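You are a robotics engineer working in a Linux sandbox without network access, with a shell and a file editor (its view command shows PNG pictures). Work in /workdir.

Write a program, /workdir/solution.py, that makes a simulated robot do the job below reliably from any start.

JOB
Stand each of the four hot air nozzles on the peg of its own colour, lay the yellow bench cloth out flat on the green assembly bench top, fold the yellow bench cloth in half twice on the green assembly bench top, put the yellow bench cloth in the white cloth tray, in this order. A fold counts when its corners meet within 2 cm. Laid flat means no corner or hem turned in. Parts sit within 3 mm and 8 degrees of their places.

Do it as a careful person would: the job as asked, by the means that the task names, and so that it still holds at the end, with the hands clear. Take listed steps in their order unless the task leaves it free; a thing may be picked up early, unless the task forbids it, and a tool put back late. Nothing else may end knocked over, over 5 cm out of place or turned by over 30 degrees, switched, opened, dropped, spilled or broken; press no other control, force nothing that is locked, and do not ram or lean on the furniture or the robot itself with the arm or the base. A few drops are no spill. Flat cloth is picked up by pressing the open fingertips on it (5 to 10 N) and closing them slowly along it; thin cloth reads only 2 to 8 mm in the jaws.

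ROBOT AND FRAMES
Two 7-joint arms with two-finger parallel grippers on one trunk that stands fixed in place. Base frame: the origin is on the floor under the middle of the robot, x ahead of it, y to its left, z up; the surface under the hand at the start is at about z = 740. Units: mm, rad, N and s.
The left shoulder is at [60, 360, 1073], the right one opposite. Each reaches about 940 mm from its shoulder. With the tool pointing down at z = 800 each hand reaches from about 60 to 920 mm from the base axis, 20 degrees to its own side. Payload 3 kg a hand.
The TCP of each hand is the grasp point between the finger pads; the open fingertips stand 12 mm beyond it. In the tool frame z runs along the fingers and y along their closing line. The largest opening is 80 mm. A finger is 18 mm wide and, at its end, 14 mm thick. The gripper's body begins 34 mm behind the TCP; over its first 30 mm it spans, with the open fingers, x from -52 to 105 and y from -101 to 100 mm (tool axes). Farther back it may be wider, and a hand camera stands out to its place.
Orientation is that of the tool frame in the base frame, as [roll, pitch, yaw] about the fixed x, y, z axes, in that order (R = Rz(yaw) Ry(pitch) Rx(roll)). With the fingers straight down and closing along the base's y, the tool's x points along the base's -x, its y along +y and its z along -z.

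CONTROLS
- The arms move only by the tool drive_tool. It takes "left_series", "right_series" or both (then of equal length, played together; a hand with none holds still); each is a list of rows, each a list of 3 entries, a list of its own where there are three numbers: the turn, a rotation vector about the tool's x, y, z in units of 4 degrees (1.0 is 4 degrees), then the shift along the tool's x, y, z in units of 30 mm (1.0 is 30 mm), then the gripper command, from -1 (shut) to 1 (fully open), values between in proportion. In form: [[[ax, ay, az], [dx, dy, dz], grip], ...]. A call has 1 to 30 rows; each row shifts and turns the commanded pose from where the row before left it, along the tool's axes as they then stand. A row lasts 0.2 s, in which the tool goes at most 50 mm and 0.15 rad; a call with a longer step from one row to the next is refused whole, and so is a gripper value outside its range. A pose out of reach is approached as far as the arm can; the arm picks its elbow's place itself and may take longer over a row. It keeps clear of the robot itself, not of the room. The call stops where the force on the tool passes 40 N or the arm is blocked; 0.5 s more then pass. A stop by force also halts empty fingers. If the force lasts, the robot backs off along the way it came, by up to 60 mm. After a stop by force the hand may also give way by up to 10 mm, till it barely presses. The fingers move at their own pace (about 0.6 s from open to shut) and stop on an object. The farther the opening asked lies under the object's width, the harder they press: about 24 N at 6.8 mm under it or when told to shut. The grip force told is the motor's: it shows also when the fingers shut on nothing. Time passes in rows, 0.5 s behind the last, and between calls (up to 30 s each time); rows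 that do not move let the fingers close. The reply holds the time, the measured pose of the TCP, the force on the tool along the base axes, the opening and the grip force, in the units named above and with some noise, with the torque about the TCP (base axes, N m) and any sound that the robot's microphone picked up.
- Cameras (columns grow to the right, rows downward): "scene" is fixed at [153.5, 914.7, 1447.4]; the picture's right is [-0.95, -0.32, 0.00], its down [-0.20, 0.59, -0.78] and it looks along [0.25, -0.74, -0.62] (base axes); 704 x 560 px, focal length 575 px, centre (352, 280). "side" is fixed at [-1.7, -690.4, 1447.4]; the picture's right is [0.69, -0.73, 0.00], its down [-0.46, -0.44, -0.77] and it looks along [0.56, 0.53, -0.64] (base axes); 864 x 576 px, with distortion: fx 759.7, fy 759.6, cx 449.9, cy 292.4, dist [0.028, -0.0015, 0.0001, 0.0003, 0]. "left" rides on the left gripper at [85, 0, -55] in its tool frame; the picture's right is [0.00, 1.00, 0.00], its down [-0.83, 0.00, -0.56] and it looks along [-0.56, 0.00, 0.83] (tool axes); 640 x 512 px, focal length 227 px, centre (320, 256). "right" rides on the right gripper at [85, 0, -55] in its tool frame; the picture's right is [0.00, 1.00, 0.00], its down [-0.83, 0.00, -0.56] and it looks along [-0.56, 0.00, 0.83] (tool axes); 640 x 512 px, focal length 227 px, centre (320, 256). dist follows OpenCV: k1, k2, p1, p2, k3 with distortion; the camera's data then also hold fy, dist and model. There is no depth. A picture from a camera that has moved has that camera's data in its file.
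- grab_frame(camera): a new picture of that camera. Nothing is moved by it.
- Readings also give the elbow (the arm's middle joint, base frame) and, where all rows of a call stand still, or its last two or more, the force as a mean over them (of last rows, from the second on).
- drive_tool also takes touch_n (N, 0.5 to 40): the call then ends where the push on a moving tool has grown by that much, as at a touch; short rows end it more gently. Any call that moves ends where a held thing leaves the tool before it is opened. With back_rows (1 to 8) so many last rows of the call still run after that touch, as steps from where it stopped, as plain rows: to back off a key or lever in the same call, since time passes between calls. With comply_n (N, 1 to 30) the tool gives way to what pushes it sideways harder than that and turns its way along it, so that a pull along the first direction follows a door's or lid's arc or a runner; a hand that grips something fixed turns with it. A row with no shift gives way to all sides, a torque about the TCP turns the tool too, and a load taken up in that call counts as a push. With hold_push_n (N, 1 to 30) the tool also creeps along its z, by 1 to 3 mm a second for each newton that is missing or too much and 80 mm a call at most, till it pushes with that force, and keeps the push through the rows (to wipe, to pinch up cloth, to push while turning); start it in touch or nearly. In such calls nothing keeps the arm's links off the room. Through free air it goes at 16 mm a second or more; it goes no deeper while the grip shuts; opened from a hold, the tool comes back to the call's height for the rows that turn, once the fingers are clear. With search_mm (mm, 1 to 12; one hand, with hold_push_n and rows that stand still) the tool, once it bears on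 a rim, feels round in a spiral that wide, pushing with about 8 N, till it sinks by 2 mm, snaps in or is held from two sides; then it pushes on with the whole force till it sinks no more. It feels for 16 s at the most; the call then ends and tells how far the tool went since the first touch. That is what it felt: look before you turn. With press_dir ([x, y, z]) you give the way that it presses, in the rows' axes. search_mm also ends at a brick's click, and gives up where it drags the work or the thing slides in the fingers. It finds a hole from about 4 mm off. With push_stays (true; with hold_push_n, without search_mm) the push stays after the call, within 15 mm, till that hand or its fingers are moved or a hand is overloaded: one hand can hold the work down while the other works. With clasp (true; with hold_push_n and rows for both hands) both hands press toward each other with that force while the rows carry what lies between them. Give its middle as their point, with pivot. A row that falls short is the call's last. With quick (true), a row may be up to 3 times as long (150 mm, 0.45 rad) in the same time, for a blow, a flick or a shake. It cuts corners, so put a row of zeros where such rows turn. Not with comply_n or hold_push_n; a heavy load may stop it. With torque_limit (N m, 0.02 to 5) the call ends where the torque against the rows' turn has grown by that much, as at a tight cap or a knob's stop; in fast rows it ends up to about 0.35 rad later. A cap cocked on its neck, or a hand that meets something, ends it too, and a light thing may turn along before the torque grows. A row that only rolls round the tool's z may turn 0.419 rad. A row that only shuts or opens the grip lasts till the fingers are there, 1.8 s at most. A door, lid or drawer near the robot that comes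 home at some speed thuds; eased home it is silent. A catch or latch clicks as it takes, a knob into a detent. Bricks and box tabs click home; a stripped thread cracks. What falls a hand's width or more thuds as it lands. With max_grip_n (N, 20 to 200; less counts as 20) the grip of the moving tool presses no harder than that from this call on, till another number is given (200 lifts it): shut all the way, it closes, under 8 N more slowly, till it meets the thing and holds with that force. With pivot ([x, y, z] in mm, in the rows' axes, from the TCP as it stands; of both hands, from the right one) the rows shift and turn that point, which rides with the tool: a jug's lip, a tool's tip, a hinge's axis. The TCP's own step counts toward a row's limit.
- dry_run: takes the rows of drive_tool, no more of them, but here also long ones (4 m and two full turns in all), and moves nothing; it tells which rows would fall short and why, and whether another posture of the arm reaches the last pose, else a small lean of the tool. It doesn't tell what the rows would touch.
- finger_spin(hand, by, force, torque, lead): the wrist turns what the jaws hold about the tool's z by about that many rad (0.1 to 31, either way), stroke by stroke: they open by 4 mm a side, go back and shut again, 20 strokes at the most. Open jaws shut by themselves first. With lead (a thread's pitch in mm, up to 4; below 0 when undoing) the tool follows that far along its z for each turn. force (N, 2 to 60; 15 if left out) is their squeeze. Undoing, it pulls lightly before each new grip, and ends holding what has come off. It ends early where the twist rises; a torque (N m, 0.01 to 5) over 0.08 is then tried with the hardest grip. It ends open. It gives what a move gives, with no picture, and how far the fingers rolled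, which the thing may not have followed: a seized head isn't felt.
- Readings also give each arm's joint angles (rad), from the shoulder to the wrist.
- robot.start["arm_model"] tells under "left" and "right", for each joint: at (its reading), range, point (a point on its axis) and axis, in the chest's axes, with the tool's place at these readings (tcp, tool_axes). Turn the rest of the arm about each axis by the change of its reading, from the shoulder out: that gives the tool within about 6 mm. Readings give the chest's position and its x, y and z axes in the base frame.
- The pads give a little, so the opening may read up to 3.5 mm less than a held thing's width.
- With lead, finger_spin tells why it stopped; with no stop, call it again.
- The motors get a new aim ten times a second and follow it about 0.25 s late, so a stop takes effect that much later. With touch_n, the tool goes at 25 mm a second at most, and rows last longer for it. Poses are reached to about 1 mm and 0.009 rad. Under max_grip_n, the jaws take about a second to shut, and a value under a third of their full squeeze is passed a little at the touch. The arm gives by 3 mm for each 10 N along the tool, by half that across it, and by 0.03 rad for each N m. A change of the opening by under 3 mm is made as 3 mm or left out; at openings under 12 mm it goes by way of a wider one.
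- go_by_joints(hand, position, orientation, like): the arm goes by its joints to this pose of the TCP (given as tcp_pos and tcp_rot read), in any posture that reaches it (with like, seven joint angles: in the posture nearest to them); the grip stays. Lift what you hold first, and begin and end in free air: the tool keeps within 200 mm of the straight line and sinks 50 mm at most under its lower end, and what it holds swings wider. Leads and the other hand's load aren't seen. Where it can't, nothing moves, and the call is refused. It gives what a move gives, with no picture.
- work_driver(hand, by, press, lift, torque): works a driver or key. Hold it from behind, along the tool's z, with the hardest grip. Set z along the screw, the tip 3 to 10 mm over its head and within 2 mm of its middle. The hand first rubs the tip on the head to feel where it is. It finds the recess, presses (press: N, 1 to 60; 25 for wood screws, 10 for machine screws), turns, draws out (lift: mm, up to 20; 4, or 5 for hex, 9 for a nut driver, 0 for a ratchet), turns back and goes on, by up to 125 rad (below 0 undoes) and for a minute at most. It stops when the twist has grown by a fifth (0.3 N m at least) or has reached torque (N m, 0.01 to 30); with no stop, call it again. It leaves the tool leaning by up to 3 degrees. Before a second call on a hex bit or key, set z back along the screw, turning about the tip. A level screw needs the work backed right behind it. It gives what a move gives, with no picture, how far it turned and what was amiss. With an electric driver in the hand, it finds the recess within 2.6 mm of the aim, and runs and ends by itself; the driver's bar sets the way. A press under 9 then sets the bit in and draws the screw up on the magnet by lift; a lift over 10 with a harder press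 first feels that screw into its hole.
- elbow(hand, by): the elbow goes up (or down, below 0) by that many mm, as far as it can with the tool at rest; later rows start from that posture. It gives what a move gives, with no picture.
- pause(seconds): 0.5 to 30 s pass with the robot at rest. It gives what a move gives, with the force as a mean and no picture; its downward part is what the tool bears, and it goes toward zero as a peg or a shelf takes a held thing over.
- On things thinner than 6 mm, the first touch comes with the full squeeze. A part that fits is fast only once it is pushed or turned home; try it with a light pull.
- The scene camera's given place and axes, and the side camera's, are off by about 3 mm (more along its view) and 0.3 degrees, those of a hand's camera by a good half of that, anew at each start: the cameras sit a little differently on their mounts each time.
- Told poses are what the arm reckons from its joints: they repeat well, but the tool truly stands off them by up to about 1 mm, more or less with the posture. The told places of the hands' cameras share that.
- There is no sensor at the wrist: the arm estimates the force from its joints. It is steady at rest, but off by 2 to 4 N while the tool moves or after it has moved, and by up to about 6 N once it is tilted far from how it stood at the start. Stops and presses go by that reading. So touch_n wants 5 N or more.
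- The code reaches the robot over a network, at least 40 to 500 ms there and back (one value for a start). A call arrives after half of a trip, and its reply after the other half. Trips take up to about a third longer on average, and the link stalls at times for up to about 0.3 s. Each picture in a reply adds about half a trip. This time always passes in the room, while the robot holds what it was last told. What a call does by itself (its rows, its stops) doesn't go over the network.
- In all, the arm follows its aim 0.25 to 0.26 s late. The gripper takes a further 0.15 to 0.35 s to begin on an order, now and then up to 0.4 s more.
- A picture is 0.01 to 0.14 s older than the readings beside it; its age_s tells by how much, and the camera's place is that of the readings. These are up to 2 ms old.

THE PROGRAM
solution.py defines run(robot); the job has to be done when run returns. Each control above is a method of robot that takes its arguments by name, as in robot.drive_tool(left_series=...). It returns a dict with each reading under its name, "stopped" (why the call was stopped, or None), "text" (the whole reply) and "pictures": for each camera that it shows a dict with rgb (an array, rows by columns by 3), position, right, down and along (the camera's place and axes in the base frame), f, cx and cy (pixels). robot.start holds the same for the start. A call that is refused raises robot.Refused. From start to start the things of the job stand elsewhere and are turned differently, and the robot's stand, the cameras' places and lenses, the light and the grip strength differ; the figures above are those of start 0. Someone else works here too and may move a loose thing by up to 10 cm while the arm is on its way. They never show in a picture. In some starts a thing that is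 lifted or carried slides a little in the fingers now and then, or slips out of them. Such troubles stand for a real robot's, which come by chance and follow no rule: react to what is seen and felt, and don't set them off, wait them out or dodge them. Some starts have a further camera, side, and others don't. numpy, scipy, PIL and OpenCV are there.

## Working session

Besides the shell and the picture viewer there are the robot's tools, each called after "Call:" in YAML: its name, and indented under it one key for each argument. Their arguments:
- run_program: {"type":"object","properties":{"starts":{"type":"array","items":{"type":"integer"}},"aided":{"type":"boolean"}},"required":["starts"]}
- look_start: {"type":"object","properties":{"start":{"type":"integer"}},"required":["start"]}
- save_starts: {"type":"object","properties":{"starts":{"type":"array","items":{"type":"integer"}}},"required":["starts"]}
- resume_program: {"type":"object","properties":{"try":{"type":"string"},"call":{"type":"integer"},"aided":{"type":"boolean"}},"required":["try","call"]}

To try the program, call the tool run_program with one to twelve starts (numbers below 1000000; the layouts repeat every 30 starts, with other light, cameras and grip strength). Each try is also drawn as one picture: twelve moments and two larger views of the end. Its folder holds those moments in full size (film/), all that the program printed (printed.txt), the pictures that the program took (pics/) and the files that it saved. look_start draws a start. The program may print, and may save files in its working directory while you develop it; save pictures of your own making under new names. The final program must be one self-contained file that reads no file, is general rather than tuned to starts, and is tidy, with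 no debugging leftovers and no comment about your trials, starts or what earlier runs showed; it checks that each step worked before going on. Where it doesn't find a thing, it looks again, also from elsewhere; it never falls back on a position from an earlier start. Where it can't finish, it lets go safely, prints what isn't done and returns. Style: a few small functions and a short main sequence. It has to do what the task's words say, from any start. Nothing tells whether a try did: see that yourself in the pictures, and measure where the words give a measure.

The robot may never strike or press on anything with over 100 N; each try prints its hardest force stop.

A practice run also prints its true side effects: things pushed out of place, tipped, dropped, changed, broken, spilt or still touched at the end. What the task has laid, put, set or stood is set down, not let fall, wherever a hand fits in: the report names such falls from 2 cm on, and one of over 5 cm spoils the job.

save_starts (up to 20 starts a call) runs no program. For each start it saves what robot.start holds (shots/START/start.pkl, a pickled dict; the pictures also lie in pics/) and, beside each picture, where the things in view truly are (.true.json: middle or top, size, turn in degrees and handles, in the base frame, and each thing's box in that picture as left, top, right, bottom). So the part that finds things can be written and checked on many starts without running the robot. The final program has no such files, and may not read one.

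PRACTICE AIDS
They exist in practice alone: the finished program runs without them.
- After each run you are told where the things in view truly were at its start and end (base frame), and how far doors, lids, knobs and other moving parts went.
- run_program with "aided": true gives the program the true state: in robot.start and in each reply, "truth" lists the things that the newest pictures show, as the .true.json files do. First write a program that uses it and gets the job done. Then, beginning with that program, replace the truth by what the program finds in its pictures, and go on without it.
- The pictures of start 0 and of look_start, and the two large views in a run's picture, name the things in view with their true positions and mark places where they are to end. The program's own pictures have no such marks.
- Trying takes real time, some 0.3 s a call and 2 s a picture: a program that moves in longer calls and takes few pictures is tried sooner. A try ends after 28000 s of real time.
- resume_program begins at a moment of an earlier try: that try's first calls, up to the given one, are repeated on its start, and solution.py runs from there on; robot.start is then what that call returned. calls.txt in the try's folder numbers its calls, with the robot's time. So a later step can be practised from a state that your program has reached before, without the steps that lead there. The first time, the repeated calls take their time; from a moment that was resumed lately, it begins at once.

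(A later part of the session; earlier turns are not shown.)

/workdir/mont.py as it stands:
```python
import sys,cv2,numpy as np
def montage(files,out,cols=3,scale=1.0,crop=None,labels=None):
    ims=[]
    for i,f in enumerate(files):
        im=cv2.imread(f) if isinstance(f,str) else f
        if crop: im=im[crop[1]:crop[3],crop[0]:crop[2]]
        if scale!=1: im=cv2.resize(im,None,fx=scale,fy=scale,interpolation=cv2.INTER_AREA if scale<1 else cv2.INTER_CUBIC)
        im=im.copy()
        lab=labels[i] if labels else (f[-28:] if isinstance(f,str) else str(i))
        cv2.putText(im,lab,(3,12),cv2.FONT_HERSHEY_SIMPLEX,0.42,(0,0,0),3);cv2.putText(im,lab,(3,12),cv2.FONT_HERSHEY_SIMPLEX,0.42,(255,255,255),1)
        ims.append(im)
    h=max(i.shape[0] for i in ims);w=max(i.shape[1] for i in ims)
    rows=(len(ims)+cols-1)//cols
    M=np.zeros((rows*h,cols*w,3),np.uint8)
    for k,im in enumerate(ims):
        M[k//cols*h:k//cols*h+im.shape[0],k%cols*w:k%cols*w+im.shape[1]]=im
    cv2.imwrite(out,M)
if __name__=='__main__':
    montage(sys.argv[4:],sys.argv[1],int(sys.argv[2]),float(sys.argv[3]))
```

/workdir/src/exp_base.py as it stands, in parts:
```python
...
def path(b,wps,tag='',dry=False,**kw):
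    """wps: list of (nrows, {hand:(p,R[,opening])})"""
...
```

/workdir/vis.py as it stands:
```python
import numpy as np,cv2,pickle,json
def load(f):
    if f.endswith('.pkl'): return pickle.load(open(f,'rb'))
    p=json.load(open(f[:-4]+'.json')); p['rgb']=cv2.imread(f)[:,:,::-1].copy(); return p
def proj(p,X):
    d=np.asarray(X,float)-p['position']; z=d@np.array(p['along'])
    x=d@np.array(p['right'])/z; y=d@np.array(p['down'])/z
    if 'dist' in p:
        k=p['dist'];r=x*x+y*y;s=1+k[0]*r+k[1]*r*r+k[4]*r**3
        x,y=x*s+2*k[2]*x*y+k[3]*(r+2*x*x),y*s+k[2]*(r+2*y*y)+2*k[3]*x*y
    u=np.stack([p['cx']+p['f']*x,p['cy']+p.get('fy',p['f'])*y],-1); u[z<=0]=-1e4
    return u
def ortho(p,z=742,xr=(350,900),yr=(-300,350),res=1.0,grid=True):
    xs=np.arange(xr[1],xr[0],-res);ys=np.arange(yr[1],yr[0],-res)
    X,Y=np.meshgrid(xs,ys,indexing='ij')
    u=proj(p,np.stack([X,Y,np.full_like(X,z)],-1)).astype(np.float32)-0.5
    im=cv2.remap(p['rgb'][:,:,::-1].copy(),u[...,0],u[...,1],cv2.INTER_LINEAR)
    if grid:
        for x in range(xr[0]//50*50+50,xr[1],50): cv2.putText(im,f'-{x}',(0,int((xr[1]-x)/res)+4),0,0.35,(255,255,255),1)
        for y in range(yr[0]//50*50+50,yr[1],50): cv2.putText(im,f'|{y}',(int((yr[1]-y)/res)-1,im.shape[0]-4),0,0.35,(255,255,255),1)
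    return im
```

View /workdir/view/b.png

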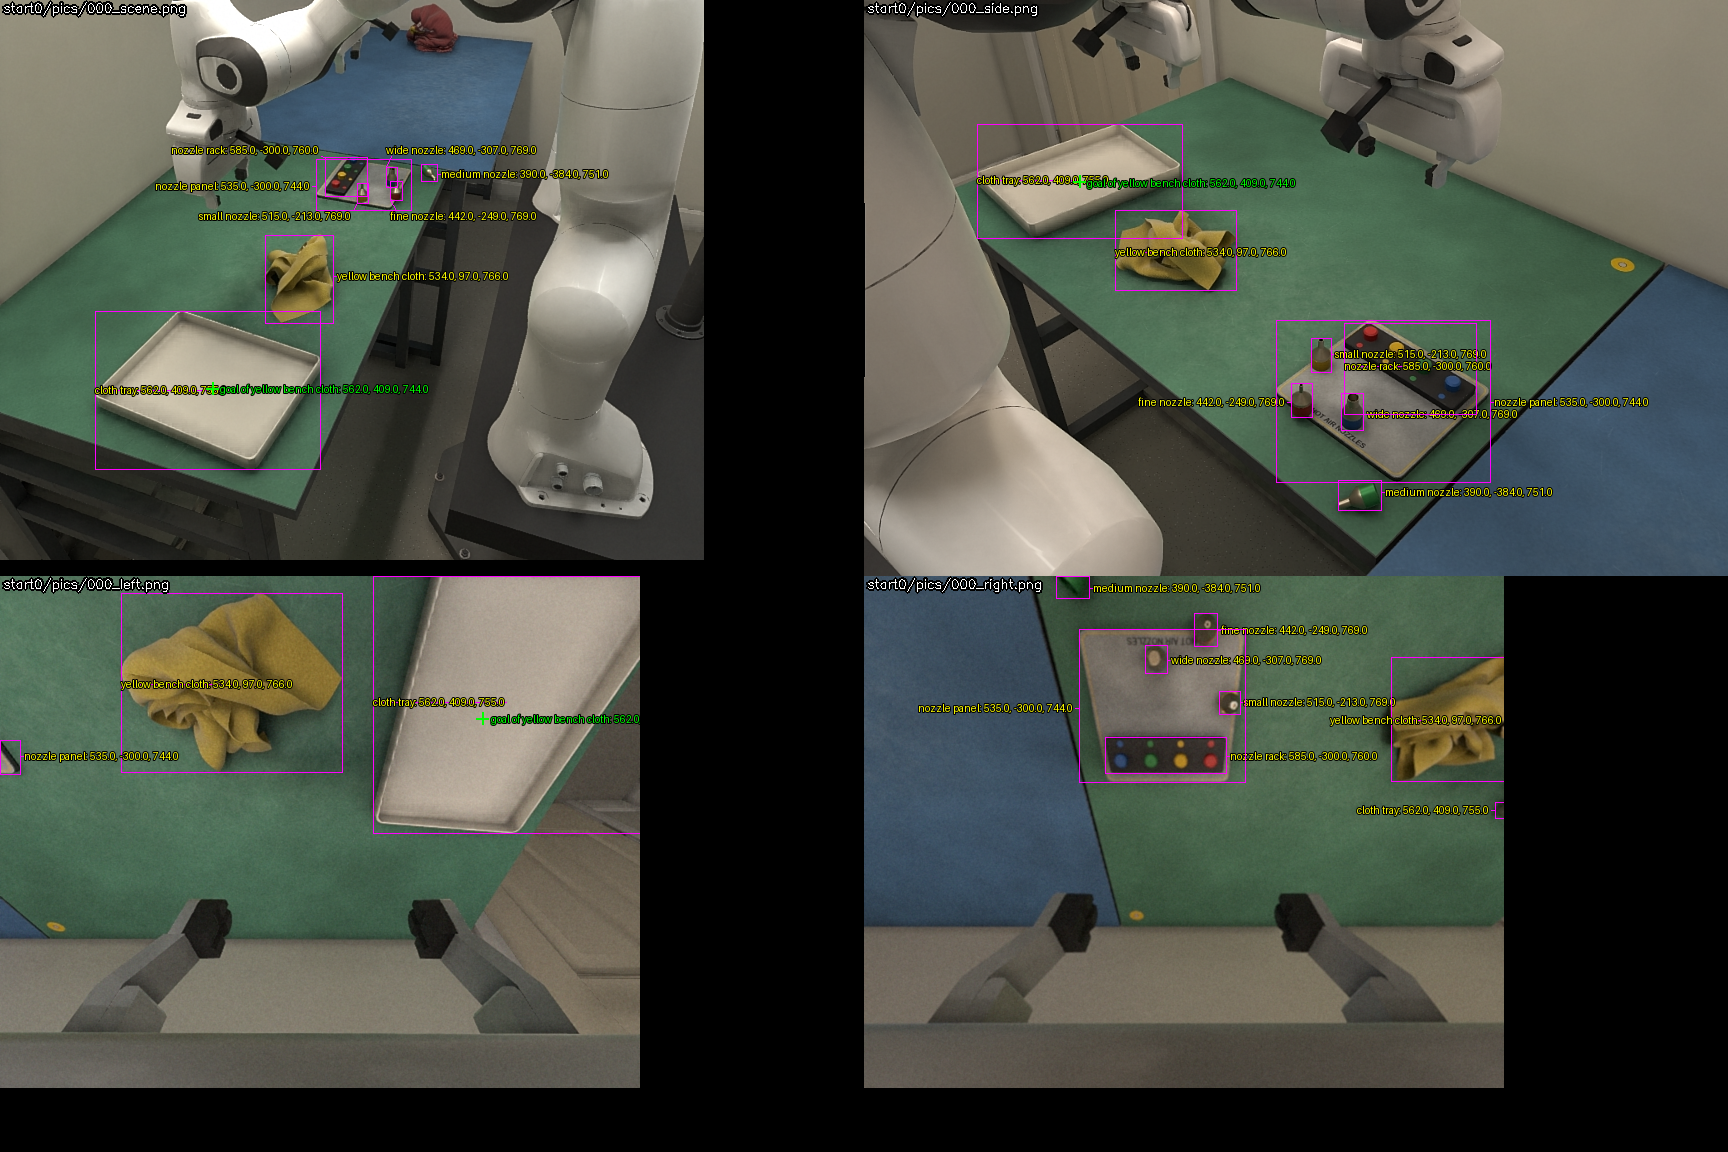

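```bash
cd /workdir; cat > /tmp/h.py <<'E'
import sys; sys.path.insert(0,'/workdir')
from vis import *
p=load('runs/013_start0/pics/002_right.png')
print(p['position'])
xs=np.arange(460,680,0.25); zs=np.arange(1230,1020,-0.25)
Z,X=np.meshgrid(zs,xs,indexing='ij')
u=proj(p,np.stack([X,np.full_like(X,100),Z],-1)).astype(np.float32)-0.5
im=cv2.remap(p['rgb'][:,:,::-1].copy(),u[...,0],u[...,1],cv2.INTER_CUBIC)
im=np.clip(im*1.5,0,255).astype(np.uint8)
for x in range(460,680,20): cv2.line(im,(int((x-460)*4),0),(int((x-460)*4),900),(0,255,255),1); cv2.putText(im,str(560-x),(int((x-460)*4)+2,12),0,0.45,(0,0,255),1)
for z in range(1030,1230,20): cv2.line(im,(0,int((1230-z)*4)),(900,int((1230-z)*4)),(0,255,255),1); cv2.putText(im,str(1050-z),(2,int((1230-z)*4)-2),0,0.45,(0,0,255),1)
cv2.imwrite('view/a.png',im)
E
python3 /tmp/h.py
python3 - <<'E'
import json,glob
for s in range(30):
    T={}
    for f in glob.glob(f'/workdir/shots/{s}/pics/*.true.json'):
        for t in json.load(open(f))['things']: T[t['name']]=t
    P=T['nozzle panel']['centre']
    print(s,P[:2],' | '.join(f"{n[:3]} {t['centre'][0]-P[0]:.0f},{t['centre'][1]-P[1]:.0f},{t['centre'][2]:.0f} t{t['tilt']}" for n,t in T.items() if n.endswith('nozzle')))
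E
```

```text
[559.8, -242.9, 1010.1]
0 [535.0, -300.0] fin -93,51,769 t0 | sma -20,87,769 t0 | med -145,-84,751 t108 | wid -66,-7,769 t0
1 [535.0, -300.0] fin -90,25,769 t0 | sma -10,147,751 t111 | med -103,-146,751 t107 | wid -40,-9,769 t0
2 [535.0, -400.0] fin -28,40,769 t0 | sma -135,99,751 t111 | med -60,-63,769 t0 | wid -23,97,769 t0
3 [535.0, -300.0] fin -3,-95,769 t0 | sma -105,-133,751 t111 | med -9,44,769 t0 | wid -137,-6,752 t103
4 [535.0, -300.0] fin -85,-12,769 t0 | sma -34,69,769 t0 | med -91,71,769 t0 | wid -34,23,769 t0
5 [535.0, -300.0] fin -42,-23,769 t0 | sma -51,146,751 t112 | med -25,-149,751 t107 | wid -141,-11,752 t103
6 [535.0, -300.0] fin -138,-41,752 t91 | sma -96,145,751 t111 | med -10,85,769 t0 | wid -83,59,769 t0
7 [535.0, -300.0] fin -78,45,769 t0 | sma -9,46,769 t0 | med -31,-146,751 t107 | wid -93,-45,769 t0
8 [535.0, -300.0] fin -72,-71,769 t0 | sma -80,76,769 t0 | med -17,-146,751 t107 | wid -31,86,769 t0
9 [535.0, -300.0] fin -40,-70,769 t0 | sma -37,20,769 t0 | med -87,-38,769 t0 | wid -113,137,752 t103
10 [435.0, -400.0] fin -141,-61,752 t92 | sma -44,28,769 t0 | med -143,-23,751 t108 | wid -141,88,752 t103
11 [485.0, -400.0] fin -82,-43,769 t0 | sma -68,93,769 t0 | med -19,-90,769 t0 | wid -87,4,769 t0
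12 [535.0, -300.0] fin -13,-99,769 t0 | sma -22,141,751 t111 | med -75,-78,769 t0 | wid -82,64,769 t0
13 [485.0, -400.0] fin -132,108,752 t92 | sma -58,32,769 t0 | med -55,85,769 t0 | wid -138,-90,752 t103
14 [535.0, -250.0] fin -135,-15,751 t113 | sma -64,150,751 t111 | med -66,-77,769 t0 | wid -71,43,769 t0
15 [535.0, -300.0] fin -85,-92,769 t0 | sma -64,85,769 t0 | med -79,-4,769 t0 | wid -15,145,752 t103
16 [535.0, -300.0] fin -8,58,769 t0 | sma -5,-77,769 t0 | med -79,27,769 t0 | wid -137,-64,752 t103
17 [535.0, -300.0] fin -90,-73,769 t0 | sma -32,146,751 t111 | med -81,24,769 t0 | wid -25,-37,769 t0
18 [535.0, -400.0] fin -133,-47,752 t97 | sma -18,143,752 t92 | med -38,4,769 t0 | wid -91,67,769 t0
19 [535.0, -300.0] fin -17,-23,769 t0 | sma -141,76,751 t111 | med -80,-63,769 t0 | wid -12,27,769 t0
20 [535.0, -300.0] fin -87,62,769 t0 | sma -4,66,769 t0 | med -42,-69,769 t0 | wid -60,-17,769 t0
21 [535.0, -300.0] fin -126,136,752 t92 | sma -4,12,769 t0 | med -73,-72,769 t0 | wid -143,-25,752 t103
22 [435.0, -400.0] fin -87,-68,769 t0 | sma -85,71,769 t0 | med -20,-148,751 t107 | wid -78,-4,769 t0
23 [535.0, -300.0] fin -42,-23,769 t0 | sma -71,53,769 t0 | med -19,53,769 t0 | wid -82,-32,769 t0
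24 [535.0, -350.0] fin -11,-49,769 t0 | sma -59,-146,751 t110 | med -83,33,769 t0 | wid -133,-44,752 t103
25 [535.0, -300.0] fin -88,-149,750 t111 | sma -139,-9,761 t0 | med -17,75,769 t0 | wid -111,133,752 t104
26 [535.0, -300.0] fin -19,6,769 t0 | sma -34,69,769 t0 | med -93,25,769 t0 | wid -87,74,769 t0
27 [535.0, -300.0] fin -21,-72,769 t0 | sma -8,18,769 t0 | med -86,64,769 t0 | wid -131,-68,752 t103
28 [535.0, -300.0] fin -101,-141,752 t91 | sma -35,53,769 t0 | med -29,-96,769 t0 | wid -85,47,769 t0
29 [535.0, -300.0] fin -66,-96,769 t0 | sma -14,-32,769 t0 | med -139,62,751 t108 | wid -19,79,769 t0
```

View /workdir/view/a.png

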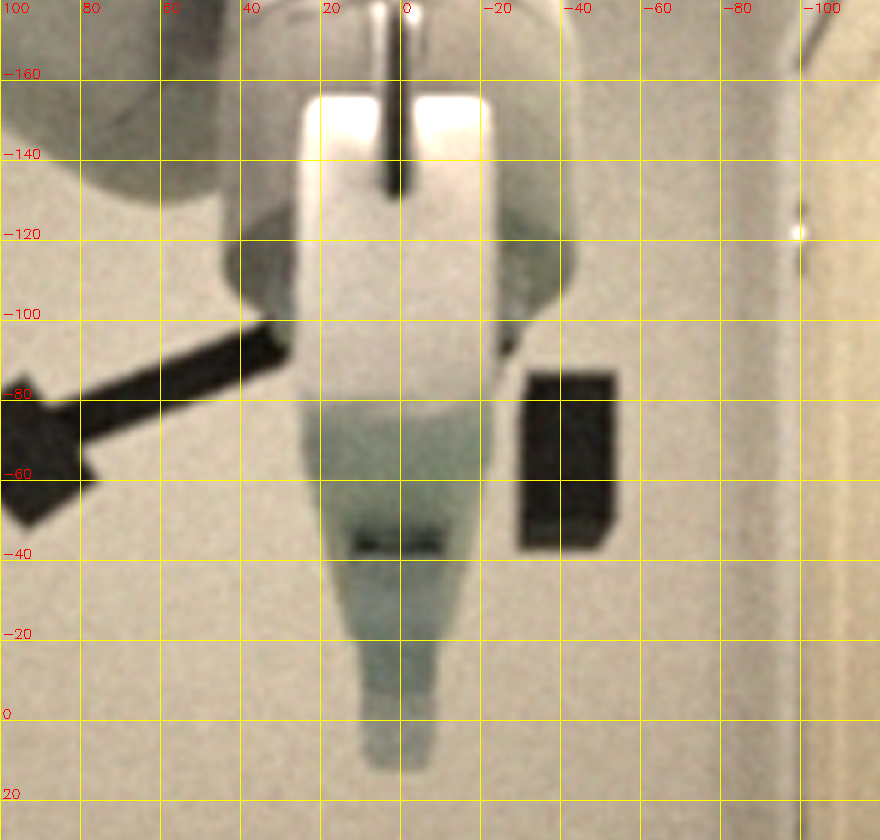

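```bash
mkdir -p /workdir/src/old && cd /workdir && mv src/e*.py src/old/ && cat > src/a_rig.py <<'E'
"""Stand four nozzles on their pegs, spread a cloth, fold it twice and put it in the tray.

Lengths are in mm and angles in degrees, in the robot's base frame.
"""
from typing import NamedTuple

import cv2
import numpy as np
from scipy import ndimage
from scipy.optimize import least_squares, minimize
from scipy.spatial.transform import Rotation

BENCH_Z = 740.0
HANDS = ("left", "right")
UP = np.array([0.0, 0.0, 1.0])


class Trouble(Exception):
    """A step could not be carried out."""


def vec(*values):
    return np.array(values, float)


def unit(v):
    return np.asarray(v, float) / max(np.linalg.norm(v), 1e-9)


def length(v):
    return float(np.linalg.norm(v))


def heading(angle):
    """The level unit vector at this angle from the x axis."""
    return vec(np.cos(np.radians(angle)), np.sin(np.radians(angle)), 0)


def bearing(v):
    return float(np.degrees(np.arctan2(v[1], v[0])))


def wrap(angle, middle=0.0, period=360.0):
    return (angle - middle + period / 2) % period - period / 2 + middle


def at_height(p, z):
    return vec(p[0], p[1], z)


# ---------------------------------------------------------------- moving

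FINGERS_DOWN = np.diag([-1.0, 1.0, -1.0])


class Pose(NamedTuple):
    """A hand's aim. At yaw 0 its camera is on the robot's side; tilt lowers the camera."""
    p: np.ndarray
    yaw: float = 0.0
    tilt: float = 0.0
    roll: float = 0.0
    jaw: float = 80.0
    step: float = 45.0

    @property
    def axes(self):
        turn = Rotation.from_euler("ZYX", [self.yaw, -self.tilt, self.roll], degrees=True)
        return turn.as_matrix() @ FINGERS_DOWN

    def but(self, **changes):
        return self._replace(**changes)

    def moved(self, shift, **changes):
        return self._replace(p=self.p + shift, **changes)

    def backed(self, distance, **changes):
        return self.moved(-distance * self.axes[:, 2], **changes)

    def at_height(self, z, **changes):
        return self._replace(p=at_height(self.p, z), **changes)

    def towards(self, other, share):
        return Pose(*(a + (b - a) * share for a, b in zip(self, other)))


def rows_needed(start, end):
    turn = length([end.yaw - start.yaw, end.tilt - start.tilt, end.roll - start.roll])
    return int(np.ceil(max(length(end.p - start.p) / end.step, turn / min(7.5, end.step / 2), 1)))


def row_between(start, end):
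    turn = Rotation.from_matrix(start.axes.T @ end.axes).as_rotvec(degrees=True)
    shift = start.axes.T @ (end.p - start.p)
    return [(turn / 4).tolist(), (shift / 30).tolist(), float(np.clip(end.jaw / 40 - 1, -1, 1))]


class Rig:
    """Moves the hands through lists of poses and keeps the latest readings."""

    def __init__(self, robot):
        self.robot = robot
        self.reading = robot.start
        self.aim = {hand: Pose(None) for hand in HANDS}
        self.mount = {hand: np.zeros(6) for hand in HANDS}
        for hand in HANDS:
            self.aim[hand] = self.measured(hand)

    def measured(self, hand):
        axes = Rotation.from_euler("xyz", self.reading[hand + "_tcp_rot"]).as_matrix()
        yaw, pitch, roll = Rotation.from_matrix(axes @ FINGERS_DOWN).as_euler("ZYX", degrees=True)
        aim = self.aim[hand]
        return Pose(vec(*self.reading[hand + "_tcp_pos"]), wrap(yaw, aim.yaw), -pitch, roll, aim.jaw)

    def opening(self, hand):
        return self.reading[hand + "_opening"]

    def force(self, hand):
        return vec(*self.reading[hand + "_force"])

    def track(self, paths):
        """Every hand's pose, row by row, from its present aim along its path."""
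        track = {hand: [self.aim[hand]] for hand in paths}
        for leg in zip(*paths.values()):
            starts = [track[hand][-1] for hand in paths]
            count = max(map(rows_needed, starts, leg))
            for hand, start, end in zip(paths, starts, leg):
                track[hand] += [start.towards(end, (i + 1) / count) for i in range(count)]
        return track

    def move(self, paths, **options):
        """Follows the paths together. Returns why it ended early, or None."""
        track = self.track(paths)
        for first in range(0, len(next(iter(track.values()))) - 1, 30):
            part = {hand: poses[first:first + 31] for hand, poses in track.items()}
            series = {hand + "_series": list(map(row_between, poses, poses[1:])) for hand, poses in part.items()}
            self.reading = self.robot.drive_tool(**series, **options)
            reason = self.reading["stopped"] or next((key for key in self.reading if "out of reach" in key), None)
            for hand, poses in part.items():
                self.aim[hand] = poses[-1].but(step=45.0)
                if reason or "hold_push_n" in options:
                    self.aim[hand] = self.measured(hand)
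            if reason:
                return reason
        return None

    def go(self, hand, *poses, **options):
        return self.move({hand: poses}, **options)

    def reaches(self, paths):
        """Whether the arms can follow the paths; nothing moves."""
        series = {}
        for hand, poses in paths.items():
            poses = [self.aim[hand], *poses]
            series[hand + "_series"] = list(map(row_between, poses, poses[1:]))
        try:
            return "every row is in reach" in self.robot.dry_run(**series)
        except self.robot.Refused:
            return False

    def pause(self, seconds=0.5):
        self.reading = self.robot.pause(seconds=seconds)

    def look(self, hand):
        return View(self.robot.grab_frame(camera=hand)["pictures"][hand], self.mount[hand])


# ---------------------------------------------------------------- seeing

class View:
    """A picture with its camera; mount corrects the camera's place and turn in its own axes."""

    def __init__(self, picture, mount=np.zeros(6)):
        self.picture = picture
        self.rgb = np.ascontiguousarray(picture["rgb"])
        axes = np.array([picture["right"], picture["down"], picture["along"]], float).T
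        self.place = vec(*picture["position"]) + axes @ mount[:3]
        self.axes = axes @ Rotation.from_rotvec(mount[3:], degrees=True).as_matrix()
        self.focal = picture["f"]
        self.centre = vec(picture["cx"], picture["cy"]) - 0.5

    def pixel(self, points):
        local = (np.asarray(points, float) - self.place) @ self.axes
        return self.centre + self.focal * local[..., :2] / np.maximum(local[..., 2:], 1e-3)

    def ray(self, pixels):
        flat = (np.asarray(pixels, float) - self.centre) / self.focal
        return np.concatenate([flat, np.ones_like(flat[..., :1])], -1) @ self.axes.T

    def on_level(self, pixels, z):
        rays = self.ray(pixels)
        return self.place + rays * (z - self.place[2]) / np.minimum(rays[..., 2:], -1e-6)
E
cat > src/dbg.py <<'E'


# ---- development only
import time, pickle
T0=time.time()
class Spy:
    def __init__(s,robot):
        s.r=robot; s.Refused=robot.Refused; s.start=robot.start; s.truth={}; s.n=0; s.quiet=False
        if 'left_tcp_pos' not in s.start: s.start=robot.pause(seconds=0.5)
        s.last=s.start; s.note(robot.start)
    def note(s,rep):
        for t in rep.get('truth') or []: s.truth[t['name']]=t
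    def __getattr__(s,name):
        f=getattr(s.r,name)
        def call(**kw):
            rep=f(**kw); s.n+=1; s.note(rep)
            if name=='grab_frame':
                c=kw['camera']; print(f"[{time.time()-T0:4.0f}] #{s.n} pic {c}",*[f"cloth {np.array(t['own_corners']).astype(int).tolist()} {t['lies_open']}" for t in rep.get('truth') or [] if 'own_corners' in t and s.cloth_on],flush=True)
                if rep.get('truth'): json.dump(rep['truth'],open(f'truth_{s.n:03d}.json','w'))
            elif name=='dry_run':
                if 'every row is in reach' not in rep: print(f"#{s.n} dry:",rep['text'][:200].replace('\n',' '))
            else:
                s.last=rep
                hands=[h for h in HANDS if h+'_series' in kw or kw.get('hand')==h] or HANDS
                ex={k:v for k,v in rep.items() if k not in('stopped','text','t','truth','pictures') and not k.startswith(('left_','right_','chest','left joints','right joints'))}
                print(f"[{time.time()-T0:4.0f}] #{s.n} t={rep['t']} {name[:5]} {(rep.get('stopped') or '')[:90]}",*[f"|{h[0]} {rep[h+'_tcp_pos']} F{rep[h+'_force']} o{rep[h+'_opening']}" for h in hands],ex or '',flush=True)
            return rep
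        return call
    cloth_on=False
import json
E
cat > src/x1.py <<'E'
def run(robot):
    spy=Spy(robot); rig=Rig(spy)
    rig.move({'left':[Pose(vec(560,200,1060),0,-25)],'right':[Pose(vec(480,-320,1040),0,-15)]})
    rig.look('left'); rig.look('right')
    T=spy.truth
    rack=vec(*T['nozzle rack']['centre'])
    for yaw,d in ((0,0),(90,10),(180,0)):
        rig.go('right',Pose(at_height(rack,850)-heading(yaw)*d,yaw,0)); rig.look('right')
    for n in ('fine','small','medium','wide'):
        t=T[n+' nozzle']; c=vec(*t['centre'])
        ys=(0,90) if rig.aim['right'].yaw<45 else (90,0)
        for yaw in ys:
            rig.go('right',Pose(at_height(c,835),yaw,0)); rig.look('right')
E
cat src/a_rig.py src/dbg.py src/x1.py > solution.py
```

```text
(no output)
```

Call:
run_program:
  starts: [1,3,10,13,18,25]
  aided: true

```text
start 1: the program ran to its end; ended at 38 s after 25 calls; force stops 0; side effects: none; picture: runs/014_start1/film.png
truly, at the start (base frame, mm): fine nozzle middle [445.0, -275.0, 769.0], turned -131.0 degrees; small nozzle middle [525.0, -153.0, 751.0], turned 10.0 degrees; medium nozzle middle [432.0, -446.0, 751.0], turned 22.0 degrees; wide nozzle middle [495.0, -309.0, 769.0], turned 55.0 degrees; yellow bench cloth middle [530.0, 33.0, 761.0], its own corners [[588.0, 73.0, 741.0], [611.0, -3.0, 754.0], [488.0, -30.0, 763.0], [553.0, 161.0, 741.0]], 18% lying open; green assembly bench top top [700.0, 60.0, 740.0], turned -90.0 degrees; white cloth tray top [619.0, 380.0, 744.0], turned 87.0 degrees; nozzle rack middle [585.0, -300.0, 760.0], turned -90.0 degrees; nozzle panel middle [535.0, -300.0, 744.0], turned -90.0 degrees; cloth tray middle [619.0, 380.0, 755.0], turned -93.0 degrees
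truly, at the end (base frame, mm): fine nozzle middle [445.0, -275.0, 769.0], turned -131.0 degrees; small nozzle middle [525.0, -153.0, 751.0], turned 10.0 degrees; medium nozzle middle [432.0, -446.0, 751.0], turned 22.0 degrees; wide nozzle middle [532.0, -251.0, 769.0], turned 48.0 degrees; yellow bench cloth middle [530.0, 33.0, 761.0], its own corners [[588.0, 73.0, 741.0], [611.0, -3.0, 754.0], [488.0, -30.0, 763.0], [553.0, 161.0, 741.0]], 18% lying open; green assembly bench top top [700.0, 60.0, 740.0], turned -90.0 degrees; white cloth tray top [619.0, 380.0, 744.0], turned 87.0 degrees; nozzle panel middle [535.0, -300.0, 744.0], turned -90.0 degrees; nozzle rack middle [585.0, -300.0, 760.0], turned -90.0 degrees; cloth tray middle [619.0, 380.0, 755.0], turned -93.0 degrees
[   2] #1 t=1.5 drive  |l [560.0, 199.7, 1059.5] F[0.7, -1.2, -2.0] o80.1 |r [480.0, -320.2, 1039.3] F[2.0, 0.4, 0.7] o80.1 
[   3] #2 pic left
[   4] #3 pic right
[   6] #4 t=4.0 drive  |r [585.2, -299.4, 850.1] F[0.2, 0.5, 1.4] o80.1 
[   7] #5 pic right
[  10] #6 t=7.4 drive  |r [585.3, -309.9, 849.6] F[0.1, 1.2, 0.9] o80.1 
[  12] #7 pic right
[  15] #8 t=10.9 drive  |r [584.5, -299.3, 850.1] F[0.9, 1.5, 0.4] o80.1 
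[  16] #9 pic right
[  20] #10 t=14.4 drive  |r [445.5, -275.3, 836.0] F[2.2, 0.6, -0.1] o80.1 
[  22] #11 pic right
[  25] #12 t=17.9 drive  |r [445.0, -274.9, 836.0] F[0.0, 0.3, 0.2] o80.1 
[  26] #13 pic right
[  28] #14 t=20.5 drive  |r [524.6, -153.0, 835.9] F[0.7, 0.4, 0.0] o80.1 
[  30] #15 pic right
[  33] #16 t=24.1 drive  |r [524.5, -152.9, 835.9] F[0.9, -0.2, 1.4] o80.1 
[  34] #17 pic right
[  36] #18 t=27.3 drive  |r [433.2, -445.3, 835.9] F[0.7, 0.8, 0.2] o80.1 
[  38] #19 pic right
[  41] #20 t=31.6 drive  |r [431.4, -445.5, 834.8] F[0.9, 0.5, 0.2] o80.1 
[  42] #21 pic right
[  43] #22 t=33.6 drive  |r [531.8, -250.3, 835.5] F[-0.2, -0.5, 0.4] o80.1 
[  45] #23 pic right
[  48] #24 t=37.1 drive  |r [532.3, -250.6, 835.7] F[1.0, 0.8, 0.8] o80.1 
[  49] #25 pic right

start 3: the program ran to its end; ended at 29 s after 25 calls; force stops 0; side effects: none; picture: runs/014_start3/film.png
truly, at the start (base frame, mm): fine nozzle middle [532.0, -395.0, 769.0], turned 90.0 degrees; small nozzle middle [430.0, -433.0, 751.0], turned 159.0 degrees; medium nozzle middle [526.0, -256.0, 769.0], turned -178.0 degrees; wide nozzle middle [398.0, -306.0, 752.0], turned 128.0 degrees; yellow bench cloth middle [518.0, 77.0, 763.0], its own corners [[576.0, 89.0, 741.0], [587.0, 11.0, 757.0], [440.0, 18.0, 742.0], [519.0, 198.0, 741.0]], 16% lying open; green assembly bench top top [700.0, 60.0, 740.0], turned -90.0 degrees; white cloth tray top [596.0, 397.0, 744.0], turned 88.0 degrees; nozzle rack middle [585.0, -300.0, 760.0], turned -90.0 degrees; nozzle panel middle [535.0, -300.0, 744.0], turned -90.0 degrees; cloth tray middle [596.0, 397.0, 755.0], turned -92.0 degrees
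truly, at the end (base frame, mm): fine nozzle middle [532.0, -395.0, 769.0], turned 90.0 degrees; small nozzle middle [430.0, -433.0, 751.0], turned 159.0 degrees; medium nozzle middle [526.0, -256.0, 769.0], turned -178.0 degrees; wide nozzle middle [398.0, -306.0, 752.0], turned 128.0 degrees; yellow bench cloth middle [518.0, 77.0, 763.0], its own corners [[576.0, 89.0, 741.0], [587.0, 11.0, 757.0], [440.0, 18.0, 742.0], [519.0, 198.0, 741.0]], 16% lying open; green assembly bench top top [700.0, 60.0, 740.0], turned -90.0 degrees; white cloth tray top [596.0, 397.0, 744.0], turned 88.0 degrees; nozzle panel middle [535.0, -300.0, 744.0], turned -90.0 degrees; nozzle rack middle [585.0, -300.0, 760.0], turned -90.0 degrees; cloth tray middle [596.0, 397.0, 755.0], turned -92.0 degrees
[   1] #1 t=1.4 drive  |l [559.7, 199.9, 1060.6] F[-0.9, -0.8, -0.3] o79.9 |r [480.4, -320.0, 1040.5] F[0.1, 1.9, 0.5] o79.9 
[   3] #2 pic left
[   4] #3 pic right
[   5] #4 t=3.1 drive  |r [585.1, -300.4, 850.7] F[-1.0, 0.3, 0.1] o79.9 
[   6] #5 pic right
[   8] #6 t=6.2 drive  |r [584.7, -309.9, 850.1] F[0.9, 1.1, -0.7] o79.9 
[  10] #7 pic right
[  12] #8 t=9.2 drive  |r [584.8, -299.5, 850.4] F[0.9, -1.2, -0.8] o79.9 
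[  13] #9 pic right
[  16] #10 t=12.3 drive  |r [532.1, -394.9, 836.3] F[1.8, -0.3, 0.2] o79.9 
[  17] #11 pic right
[  20] #12 t=15.5 drive  |r [532.3, -394.6, 836.5] F[0.2, 1.2, 1.3] o79.9 
[  21] #13 pic right
[  23] #14 t=16.7 drive  |r [429.4, -433.0, 835.7] F[-0.1, 1.3, 1.5] o79.9 
[  24] #15 pic right
[  27] #16 t=19.8 drive  |r [430.3, -432.7, 835.8] F[1.4, 1.6, 0.5] o79.9 
[  28] #17 pic right
[  30] #18 t=21.5 drive  |r [526.1, -256.2, 835.7] F[-0.1, -0.2, 0.6] o79.9 
[  31] #19 pic right
[  34] #20 t=24.5 drive  |r [525.6, -255.9, 836.1] F[1.0, 0.5, -0.7] o79.9 
[  35] #21 pic right
[  36] #22 t=26.0 drive  |r [397.6, -306.1, 835.3] F[0.7, 1.3, 0.9] o79.9 
[  37] #23 pic right
[  40] #24 t=29.1 drive  |r [397.9, -305.7, 835.7] F[0.1, 0.5, 1.5] o79.9 
[  41] #25 pic right

start 10: the program ran to its end; ended at 31 s after 25 calls; force stops 0; side effects: none; picture: runs/014_start10/film.png
truly, at the start (base frame, mm): fine nozzle middle [294.0, -461.0, 752.0], turned 77.0 degrees; small nozzle middle [391.0, -372.0, 769.0], turned -23.0 degrees; medium nozzle middle [292.0, -423.0, 751.0], turned 76.0 degrees; wide nozzle middle [294.0, -312.0, 752.0], turned -87.0 degrees; yellow bench cloth middle [445.0, -10.0, 760.0], its own corners [[499.0, 23.0, 741.0], [549.0, -42.0, 751.0], [413.0, -92.0, 741.0], [452.0, 122.0, 743.0]], 18% lying open; green assembly bench top top [600.0, -40.0, 740.0], turned -90.0 degrees; white cloth tray top [469.0, 277.0, 744.0], turned 76.0 degrees; nozzle rack middle [485.0, -400.0, 760.0], turned -90.0 degrees; nozzle panel middle [435.0, -400.0, 744.0], turned -90.0 degrees; cloth tray middle [469.0, 277.0, 755.0], turned -104.0 degrees
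truly, at the end (base frame, mm): fine nozzle middle [294.0, -461.0, 752.0], turned 77.0 degrees; small nozzle middle [391.0, -372.0, 769.0], turned -23.0 degrees; medium nozzle middle [292.0, -423.0, 751.0], turned 76.0 degrees; wide nozzle middle [294.0, -312.0, 752.0], turned -87.0 degrees; yellow bench cloth middle [445.0, -10.0, 760.0], its own corners [[499.0, 23.0, 741.0], [549.0, -42.0, 751.0], [413.0, -92.0, 741.0], [452.0, 122.0, 743.0]], 18% lying open; green assembly bench top top [600.0, -40.0, 740.0], turned -90.0 degrees; white cloth tray top [469.0, 277.0, 744.0], turned 76.0 degrees; nozzle panel middle [435.0, -400.0, 744.0], turned -90.0 degrees; nozzle rack middle [485.0, -400.0, 760.0], turned -90.0 degrees; cloth tray middle [469.0, 277.0, 755.0], turned -104.0 degrees
[   2] #1 t=2.2 drive  |l [560.2, 199.3, 1060.1] F[0.7, -0.4, 2.3] o80.1 |r [478.9, -320.7, 1041.3] F[-2.3, -0.7, -1.6] o80.1 
[   3] #2 pic left
[   5] #3 pic right
[   7] #4 t=5.0 drive  |r [484.6, -400.2, 849.9] F[-0.7, 0.3, -1.8] o80.1 
[   8] #5 pic right
[  12] #6 t=8.3 drive  |r [484.7, -409.6, 850.1] F[0.0, 0.0, -0.3] o80.1 
[  13] #7 pic right
[  15] #8 t=11.6 drive  |r [485.1, -399.4, 850.2] F[0.4, -1.8, -1.4] o80.1 
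[  17] #9 pic right
[  22] #10 t=16.1 drive  |r [294.0, -461.4, 835.4] F[-1.0, -0.9, -0.3] o80.1 
[  23] #11 pic right
[  26] #12 t=19.6 drive  |r [294.5, -461.4, 835.5] F[0.7, 1.1, -0.1] o80.1 
[  28] #13 pic right
[  30] #14 t=21.8 drive  |r [390.5, -372.4, 836.6] F[-0.6, -1.9, -0.8] o80.1 
[  31] #15 pic right
[  34] #16 t=25.2 drive  |r [390.6, -372.2, 836.1] F[0.5, 1.3, -1.4] o80.1 
[  35] #17 pic right
[  37] #18 t=27.4 drive  |r [309.8, -413.6, 835.7] F[0.2, -0.7, -1.3] o80.1 {'right hand out of reach, approached as far as the arm can': 'row 3 (row 3: joint 4 at its end (1 is at the shoulder); short by 21.0 mm and 0.0 rad)'}
[  38] #19 pic right
[  39] #20 t=29.0 drive  |r [309.0, -416.5, 834.6] F[0.7, -1.3, -0.2] o80.1 {'right hand out of reach, approached as far as the arm can': 'row 3 (row 3: joint 4 at its end (1 is at the shoulder); short by 3.0 mm and 0.07 rad)'}
[  40] #21 pic right
[  41] #22 t=30.1 drive  |r [308.8, -411.7, 834.3] F[0.3, -1.3, -0.9] o80.1 {'right hand out of reach, approached as far as the arm can': 'row 1 (row 1: joint 4 at its end (1 is at the shoulder); short by 30.0 mm and 0.087 rad)'}
[  42] #23 pic right
[  44] #24 t=31.2 drive  |r [310.3, -405.6, 834.4] F[0.3, -0.7, 0.2] o80.1 {'right hand out of reach, approached as far as the arm can': 'row 1 (row 1: joint 4 at its end (1 is at the shoulder); short by 5.0 mm and 0.052 rad)'}
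[  45] #25 pic right

start 13: the program ran to its end; ended at 31 s after 25 calls; force stops 0; side effects: none; picture: runs/014_start13/film.png
truly, at the start (base frame, mm): fine nozzle middle [353.0, -292.0, 752.0], turned -111.0 degrees; small nozzle middle [427.0, -368.0, 769.0], turned 6.0 degrees; medium nozzle middle [430.0, -315.0, 769.0], turned -71.0 degrees; wide nozzle middle [347.0, -490.0, 752.0], turned 145.0 degrees; yellow bench cloth middle [429.0, -60.0, 766.0], its own corners [[479.0, -43.0, 741.0], [504.0, -117.0, 751.0], [361.0, -94.0, 741.0], [504.0, 34.0, 746.0]], 15% lying open; green assembly bench top top [650.0, -40.0, 740.0], turned -90.0 degrees; white cloth tray top [523.0, 275.0, 744.0], turned 104.0 degrees; nozzle rack middle [535.0, -400.0, 760.0], turned -90.0 degrees; nozzle panel middle [485.0, -400.0, 744.0], turned -90.0 degrees; cloth tray middle [523.0, 275.0, 755.0], turned -76.0 degrees
truly, at the end (base frame, mm): fine nozzle middle [353.0, -292.0, 752.0], turned -111.0 degrees; small nozzle middle [427.0, -368.0, 769.0], turned 6.0 degrees; medium nozzle middle [430.0, -315.0, 769.0], turned -71.0 degrees; wide nozzle middle [347.0, -490.0, 752.0], turned 145.0 degrees; yellow bench cloth middle [429.0, -60.0, 766.0], its own corners [[479.0, -43.0, 741.0], [504.0, -117.0, 751.0], [361.0, -94.0, 741.0], [504.0, 34.0, 746.0]], 15% lying open; green assembly bench top top [650.0, -40.0, 740.0], turned -90.0 degrees; white cloth tray top [523.0, 275.0, 744.0], turned 104.0 degrees; nozzle panel middle [485.0, -400.0, 744.0], turned -90.0 degrees; nozzle rack middle [535.0, -400.0, 760.0], turned -90.0 degrees; cloth tray middle [523.0, 275.0, 755.0], turned -76.0 degrees
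[   2] #1 t=1.6 drive  |l [560.5, 200.2, 1059.8] F[0.5, -0.6, 1.2] o80.0 |r [480.3, -320.2, 1040.1] F[0.7, 0.9, 0.3] o80.0 
[   3] #2 pic left
[   4] #3 pic right
[   5] #4 t=3.7 drive  |r [535.7, -399.5, 851.5] F[0.4, 0.7, 0.5] o80.0 
[   6] #5 pic right
[   9] #6 t=6.9 drive  |r [535.4, -410.2, 849.9] F[0.6, 0.9, 0.8] o80.0 
[  11] #7 pic right
[  14] #8 t=10.1 drive  |r [535.2, -400.3, 850.3] F[-1.2, 0.0, -1.0] o80.0 
[  15] #9 pic right
[  18] #10 t=13.3 drive  |r [353.3, -292.6, 835.8] F[0.5, 1.5, 0.1] o80.0 
[  20] #11 pic right
[  23] #12 t=16.6 drive  |r [353.5, -292.7, 835.3] F[-0.7, -0.4, -0.7] o80.0 
[  24] #13 pic right
[  26] #14 t=18.1 drive  |r [427.2, -368.8, 835.0] F[-1.0, 0.7, -0.1] o80.0 
[  27] #15 pic right
[  30] #16 t=21.4 drive  |r [427.3, -368.3, 835.3] F[-0.7, 0.9, -0.7] o80.0 
[  31] #17 pic right
[  32] #18 t=22.6 drive  |r [431.1, -315.2, 835.8] F[0.0, -0.8, -0.3] o80.0 
[  33] #19 pic right
[  36] #20 t=25.8 drive  |r [430.3, -315.3, 835.6] F[0.3, 1.1, 0.6] o80.0 
[  37] #21 pic right
[  38] #22 t=27.6 drive  |r [347.7, -489.9, 835.1] F[-0.4, 0.6, -0.8] o80.0 
[  40] #23 pic right
[  43] #24 t=30.8 drive  |r [347.4, -490.2, 835.6] F[0.5, 1.5, -0.4] o80.0 
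[  44] #25 pic right

start 18: the program ran to its end; ended at 34 s after 25 calls; force stops 0; side effects: none; picture: runs/014_start18/film.png
truly, at the start (base frame, mm): fine nozzle middle [402.0, -447.0, 752.0], turned -81.0 degrees; small nozzle middle [517.0, -257.0, 752.0], turned -179.0 degrees; medium nozzle middle [497.0, -396.0, 769.0], turned -40.0 degrees; wide nozzle middle [444.0, -333.0, 769.0], turned -47.0 degrees; yellow bench cloth middle [552.0, -7.0, 763.0], its own corners [[618.0, 7.0, 741.0], [621.0, -73.0, 749.0], [462.0, -34.0, 741.0], [608.0, 116.0, 763.0]], 16% lying open; green assembly bench top top [700.0, -40.0, 740.0], turned -90.0 degrees; white cloth tray top [564.0, 319.0, 744.0], turned 89.0 degrees; nozzle rack middle [585.0, -400.0, 760.0], turned -90.0 degrees; nozzle panel middle [535.0, -400.0, 744.0], turned -90.0 degrees
truly, at the end (base frame, mm): fine nozzle middle [402.0, -447.0, 752.0], turned -81.0 degrees; small nozzle middle [517.0, -257.0, 752.0], turned -179.0 degrees; medium nozzle middle [497.0, -396.0, 769.0], turned -40.0 degrees; wide nozzle middle [444.0, -333.0, 769.0], turned -47.0 degrees; yellow bench cloth middle [552.0, -7.0, 763.0], its own corners [[618.0, 7.0, 741.0], [621.0, -73.0, 749.0], [462.0, -34.0, 741.0], [608.0, 116.0, 763.0]], 16% lying open; green assembly bench top top [700.0, -40.0, 740.0], turned -90.0 degrees; white cloth tray top [564.0, 319.0, 744.0], turned 89.0 degrees; nozzle panel middle [535.0, -400.0, 744.0], turned -90.0 degrees; nozzle rack middle [585.0, -400.0, 760.0], turned -90.0 degrees; cloth tray middle [564.0, 319.0, 755.0], turned -91.0 degrees
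[   2] #1 t=2.4 drive  |l [560.5, 199.2, 1060.2] F[0.1, 0.3, -1.0] o80.0 |r [480.0, -319.7, 1039.7] F[-0.6, 0.4, 1.1] o80.0 
[   3] #2 pic left
[   4] #3 pic right
[   7] #4 t=4.8 drive  |r [584.9, -400.3, 850.3] F[-0.6, 0.7, -2.4] o80.0 
[   8] #5 pic right
[  11] #6 t=8.2 drive  |r [585.2, -409.9, 850.7] F[-0.2, -0.5, -2.4] o80.0 
[  12] #7 pic right
[  15] #8 t=11.6 drive  |r [585.4, -400.2, 850.0] F[1.4, 2.1, 1.4] o80.0 
[  16] #9 pic right
[  19] #10 t=14.9 drive  |r [401.9, -446.5, 836.1] F[0.9, 0.9, 0.4] o80.0 
[  20] #11 pic right
[  24] #12 t=18.3 drive  |r [402.2, -446.4, 836.3] F[2.4, -0.9, 0.9] o80.0 
[  25] #13 pic right
[  27] #14 t=20.3 drive  |r [517.6, -256.0, 836.1] F[-0.1, 0.9, 1.0] o80.0 
[  28] #15 pic right
[  31] #16 t=23.6 drive  |r [517.7, -256.5, 835.8] F[0.2, 1.8, -0.5] o80.0 
[  32] #17 pic right
[  34] #18 t=25.4 drive  |r [496.7, -395.8, 835.6] F[-0.3, 2.1, 0.7] o80.0 
[  35] #19 pic right
[  38] #20 t=28.8 drive  |r [497.0, -396.3, 835.4] F[0.5, 0.8, 0.5] o80.0 
[  39] #21 pic right
[  40] #22 t=30.1 drive  |r [444.1, -332.7, 835.9] F[-0.5, 1.2, -0.1] o80.0 
[  41] #23 pic right
[  44] #24 t=33.5 drive  |r [444.2, -332.7, 835.6] F[-0.1, -0.8, -0.1] o80.0 
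[  45] #25 pic right

start 25: the program ran to its end; ended at 32 s after 25 calls; force stops 0; side effects: none; picture: runs/014_start25/film.png
truly, at the start (base frame, mm): fine nozzle middle [447.0, -449.0, 750.0], turned -36.0 degrees; small nozzle middle [396.0, -309.0, 761.0], turned -159.0 degrees; medium nozzle middle [518.0, -225.0, 769.0], turned 119.0 degrees; wide nozzle middle [424.0, -167.0, 752.0], turned 43.0 degrees; yellow bench cloth middle [558.0, 12.0, 762.0], its own corners [[612.0, 39.0, 741.0], [652.0, -28.0, 751.0], [515.0, -43.0, 741.0], [581.0, 129.0, 755.0]], 19% lying open; green assembly bench top top [700.0, 60.0, 740.0], turned -90.0 degrees; white cloth tray top [641.0, 373.0, 744.0], turned 90.0 degrees; nozzle panel middle [535.0, -300.0, 744.0], turned -90.0 degrees; nozzle rack middle [585.0, -300.0, 760.0], turned -90.0 degrees; cloth tray middle [641.0, 373.0, 755.0], turned -90.0 degrees
truly, at the end (base frame, mm): fine nozzle middle [447.0, -449.0, 750.0], turned -36.0 degrees; small nozzle middle [396.0, -309.0, 761.0], turned -159.0 degrees; medium nozzle middle [518.0, -225.0, 769.0], turned 119.0 degrees; wide nozzle middle [424.0, -167.0, 752.0], turned 43.0 degrees; yellow bench cloth middle [558.0, 12.0, 762.0], its own corners [[612.0, 39.0, 741.0], [652.0, -28.0, 751.0], [515.0, -43.0, 741.0], [581.0, 129.0, 755.0]], 19% lying open; green assembly bench top top [700.0, 60.0, 740.0], turned -90.0 degrees; white cloth tray top [641.0, 373.0, 744.0], turned 90.0 degrees; nozzle panel middle [535.0, -300.0, 744.0], turned -90.0 degrees; nozzle rack middle [585.0, -300.0, 760.0], turned -90.0 degrees; cloth tray middle [641.0, 373.0, 755.0], turned -90.0 degrees
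[   1] #1 t=1.6 drive  |l [560.2, 199.2, 1060.0] F[1.0, 0.7, -0.2] o80.0 |r [480.3, -319.4, 1040.2] F[2.1, 0.2, -1.1] o80.0 
[   3] #2 pic left
[   4] #3 pic right
[   5] #4 t=3.7 drive  |r [585.0, -300.5, 850.0] F[0.9, 0.2, -2.0] o80.0 
[   6] #5 pic right
[   9] #6 t=7.0 drive  |r [584.9, -310.1, 850.2] F[0.9, -0.1, -2.1] o80.0 
[  11] #7 pic right
[  14] #8 t=10.2 drive  |r [585.0, -300.5, 850.1] F[0.9, -0.3, -2.6] o80.0 
[  15] #9 pic right
[  18] #10 t=13.5 drive  |r [446.8, -449.4, 835.6] F[1.5, 1.3, -0.9] o80.0 
[  20] #11 pic right
[  23] #12 t=16.8 drive  |r [446.8, -449.4, 835.6] F[1.1, 1.2, -0.7] o80.0 
[  24] #13 pic right
[  25] #14 t=18.6 drive  |r [395.1, -309.3, 835.2] F[1.9, -0.1, -0.2] o80.0 
[  27] #15 pic right
[  29] #16 t=21.9 drive  |r [395.9, -309.2, 835.4] F[1.6, -0.1, -0.9] o80.0 
[  30] #17 pic right
[  31] #18 t=23.5 drive  |r [518.5, -224.2, 835.8] F[1.8, 0.4, -0.8] o80.0 
[  32] #19 pic right
[  35] #20 t=26.8 drive  |r [518.0, -225.4, 835.5] F[2.0, 1.1, -1.3] o80.0 
[  36] #21 pic right
[  38] #22 t=28.2 drive  |r [423.8, -167.2, 835.4] F[0.7, 0.6, -2.7] o80.0 
[  39] #23 pic right
[  41] #24 t=31.5 drive  |r [423.9, -166.9, 835.0] F[1.9, 0.1, 0.4] o80.0 
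[  43] #25 pic right
```

```bash
cd /workdir; ls runs/014_start1/ runs/014_start1/pics | head -60; python3 mont.py view/a.png 3 1 runs/014_start{1,10,25}/pics/003_right.png  runs/014_start{1,10,25}/pics/005_right.png
```

```text
runs/014_start1/:
calls.txt
film
film.png
pics
printed.txt
solution.py
truth_002.json
truth_003.json
truth_005.json
truth_007.json
truth_009.json
truth_011.json
truth_013.json
truth_015.json
truth_017.json
truth_019.json
truth_021.json
truth_023.json
truth_025.json

runs/014_start1/pics:
000_left.json
000_left.png
000_right.json
000_right.png
000_scene.json
000_scene.png
000_side.json
000_side.png
002_left.json
002_left.png
003_right.json
003_right.png
005_right.json
005_right.png
008_right.json
008_right.png
010_right.json
010_right.png
013_right.json
013_right.png
015_right.json
015_right.png
018_right.json
018_right.png
020_right.json
020_right.png
023_right.json
023_right.png
025_right.json
025_right.png
028_right.json
028_right.png
030_right.json
030_right.png[ WARN:0@0.078] global loadsave.cpp:275 findDecoder imread_('runs/014_start10/pics/005_right.png'): can't open/read file: check file path/integrity
Traceback (most recent call last):
  File "/workdir/mont.py", line 19, in <module>
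    montage(sys.argv[4:],sys.argv[1],int(sys.argv[2]),float(sys.argv[3]))
    ~~~~~~~^^^^^^^^^^^^^^^^^^^^^^^^^^^^^^^^^^^^^^^^^^^^^^^^^^^^^^^^^^^^^^
  File "/workdir/mont.py", line 8, in montage
    im=im.copy()
       ^^^^^^^
AttributeError: 'NoneType' object has no attribute 'copy'
```

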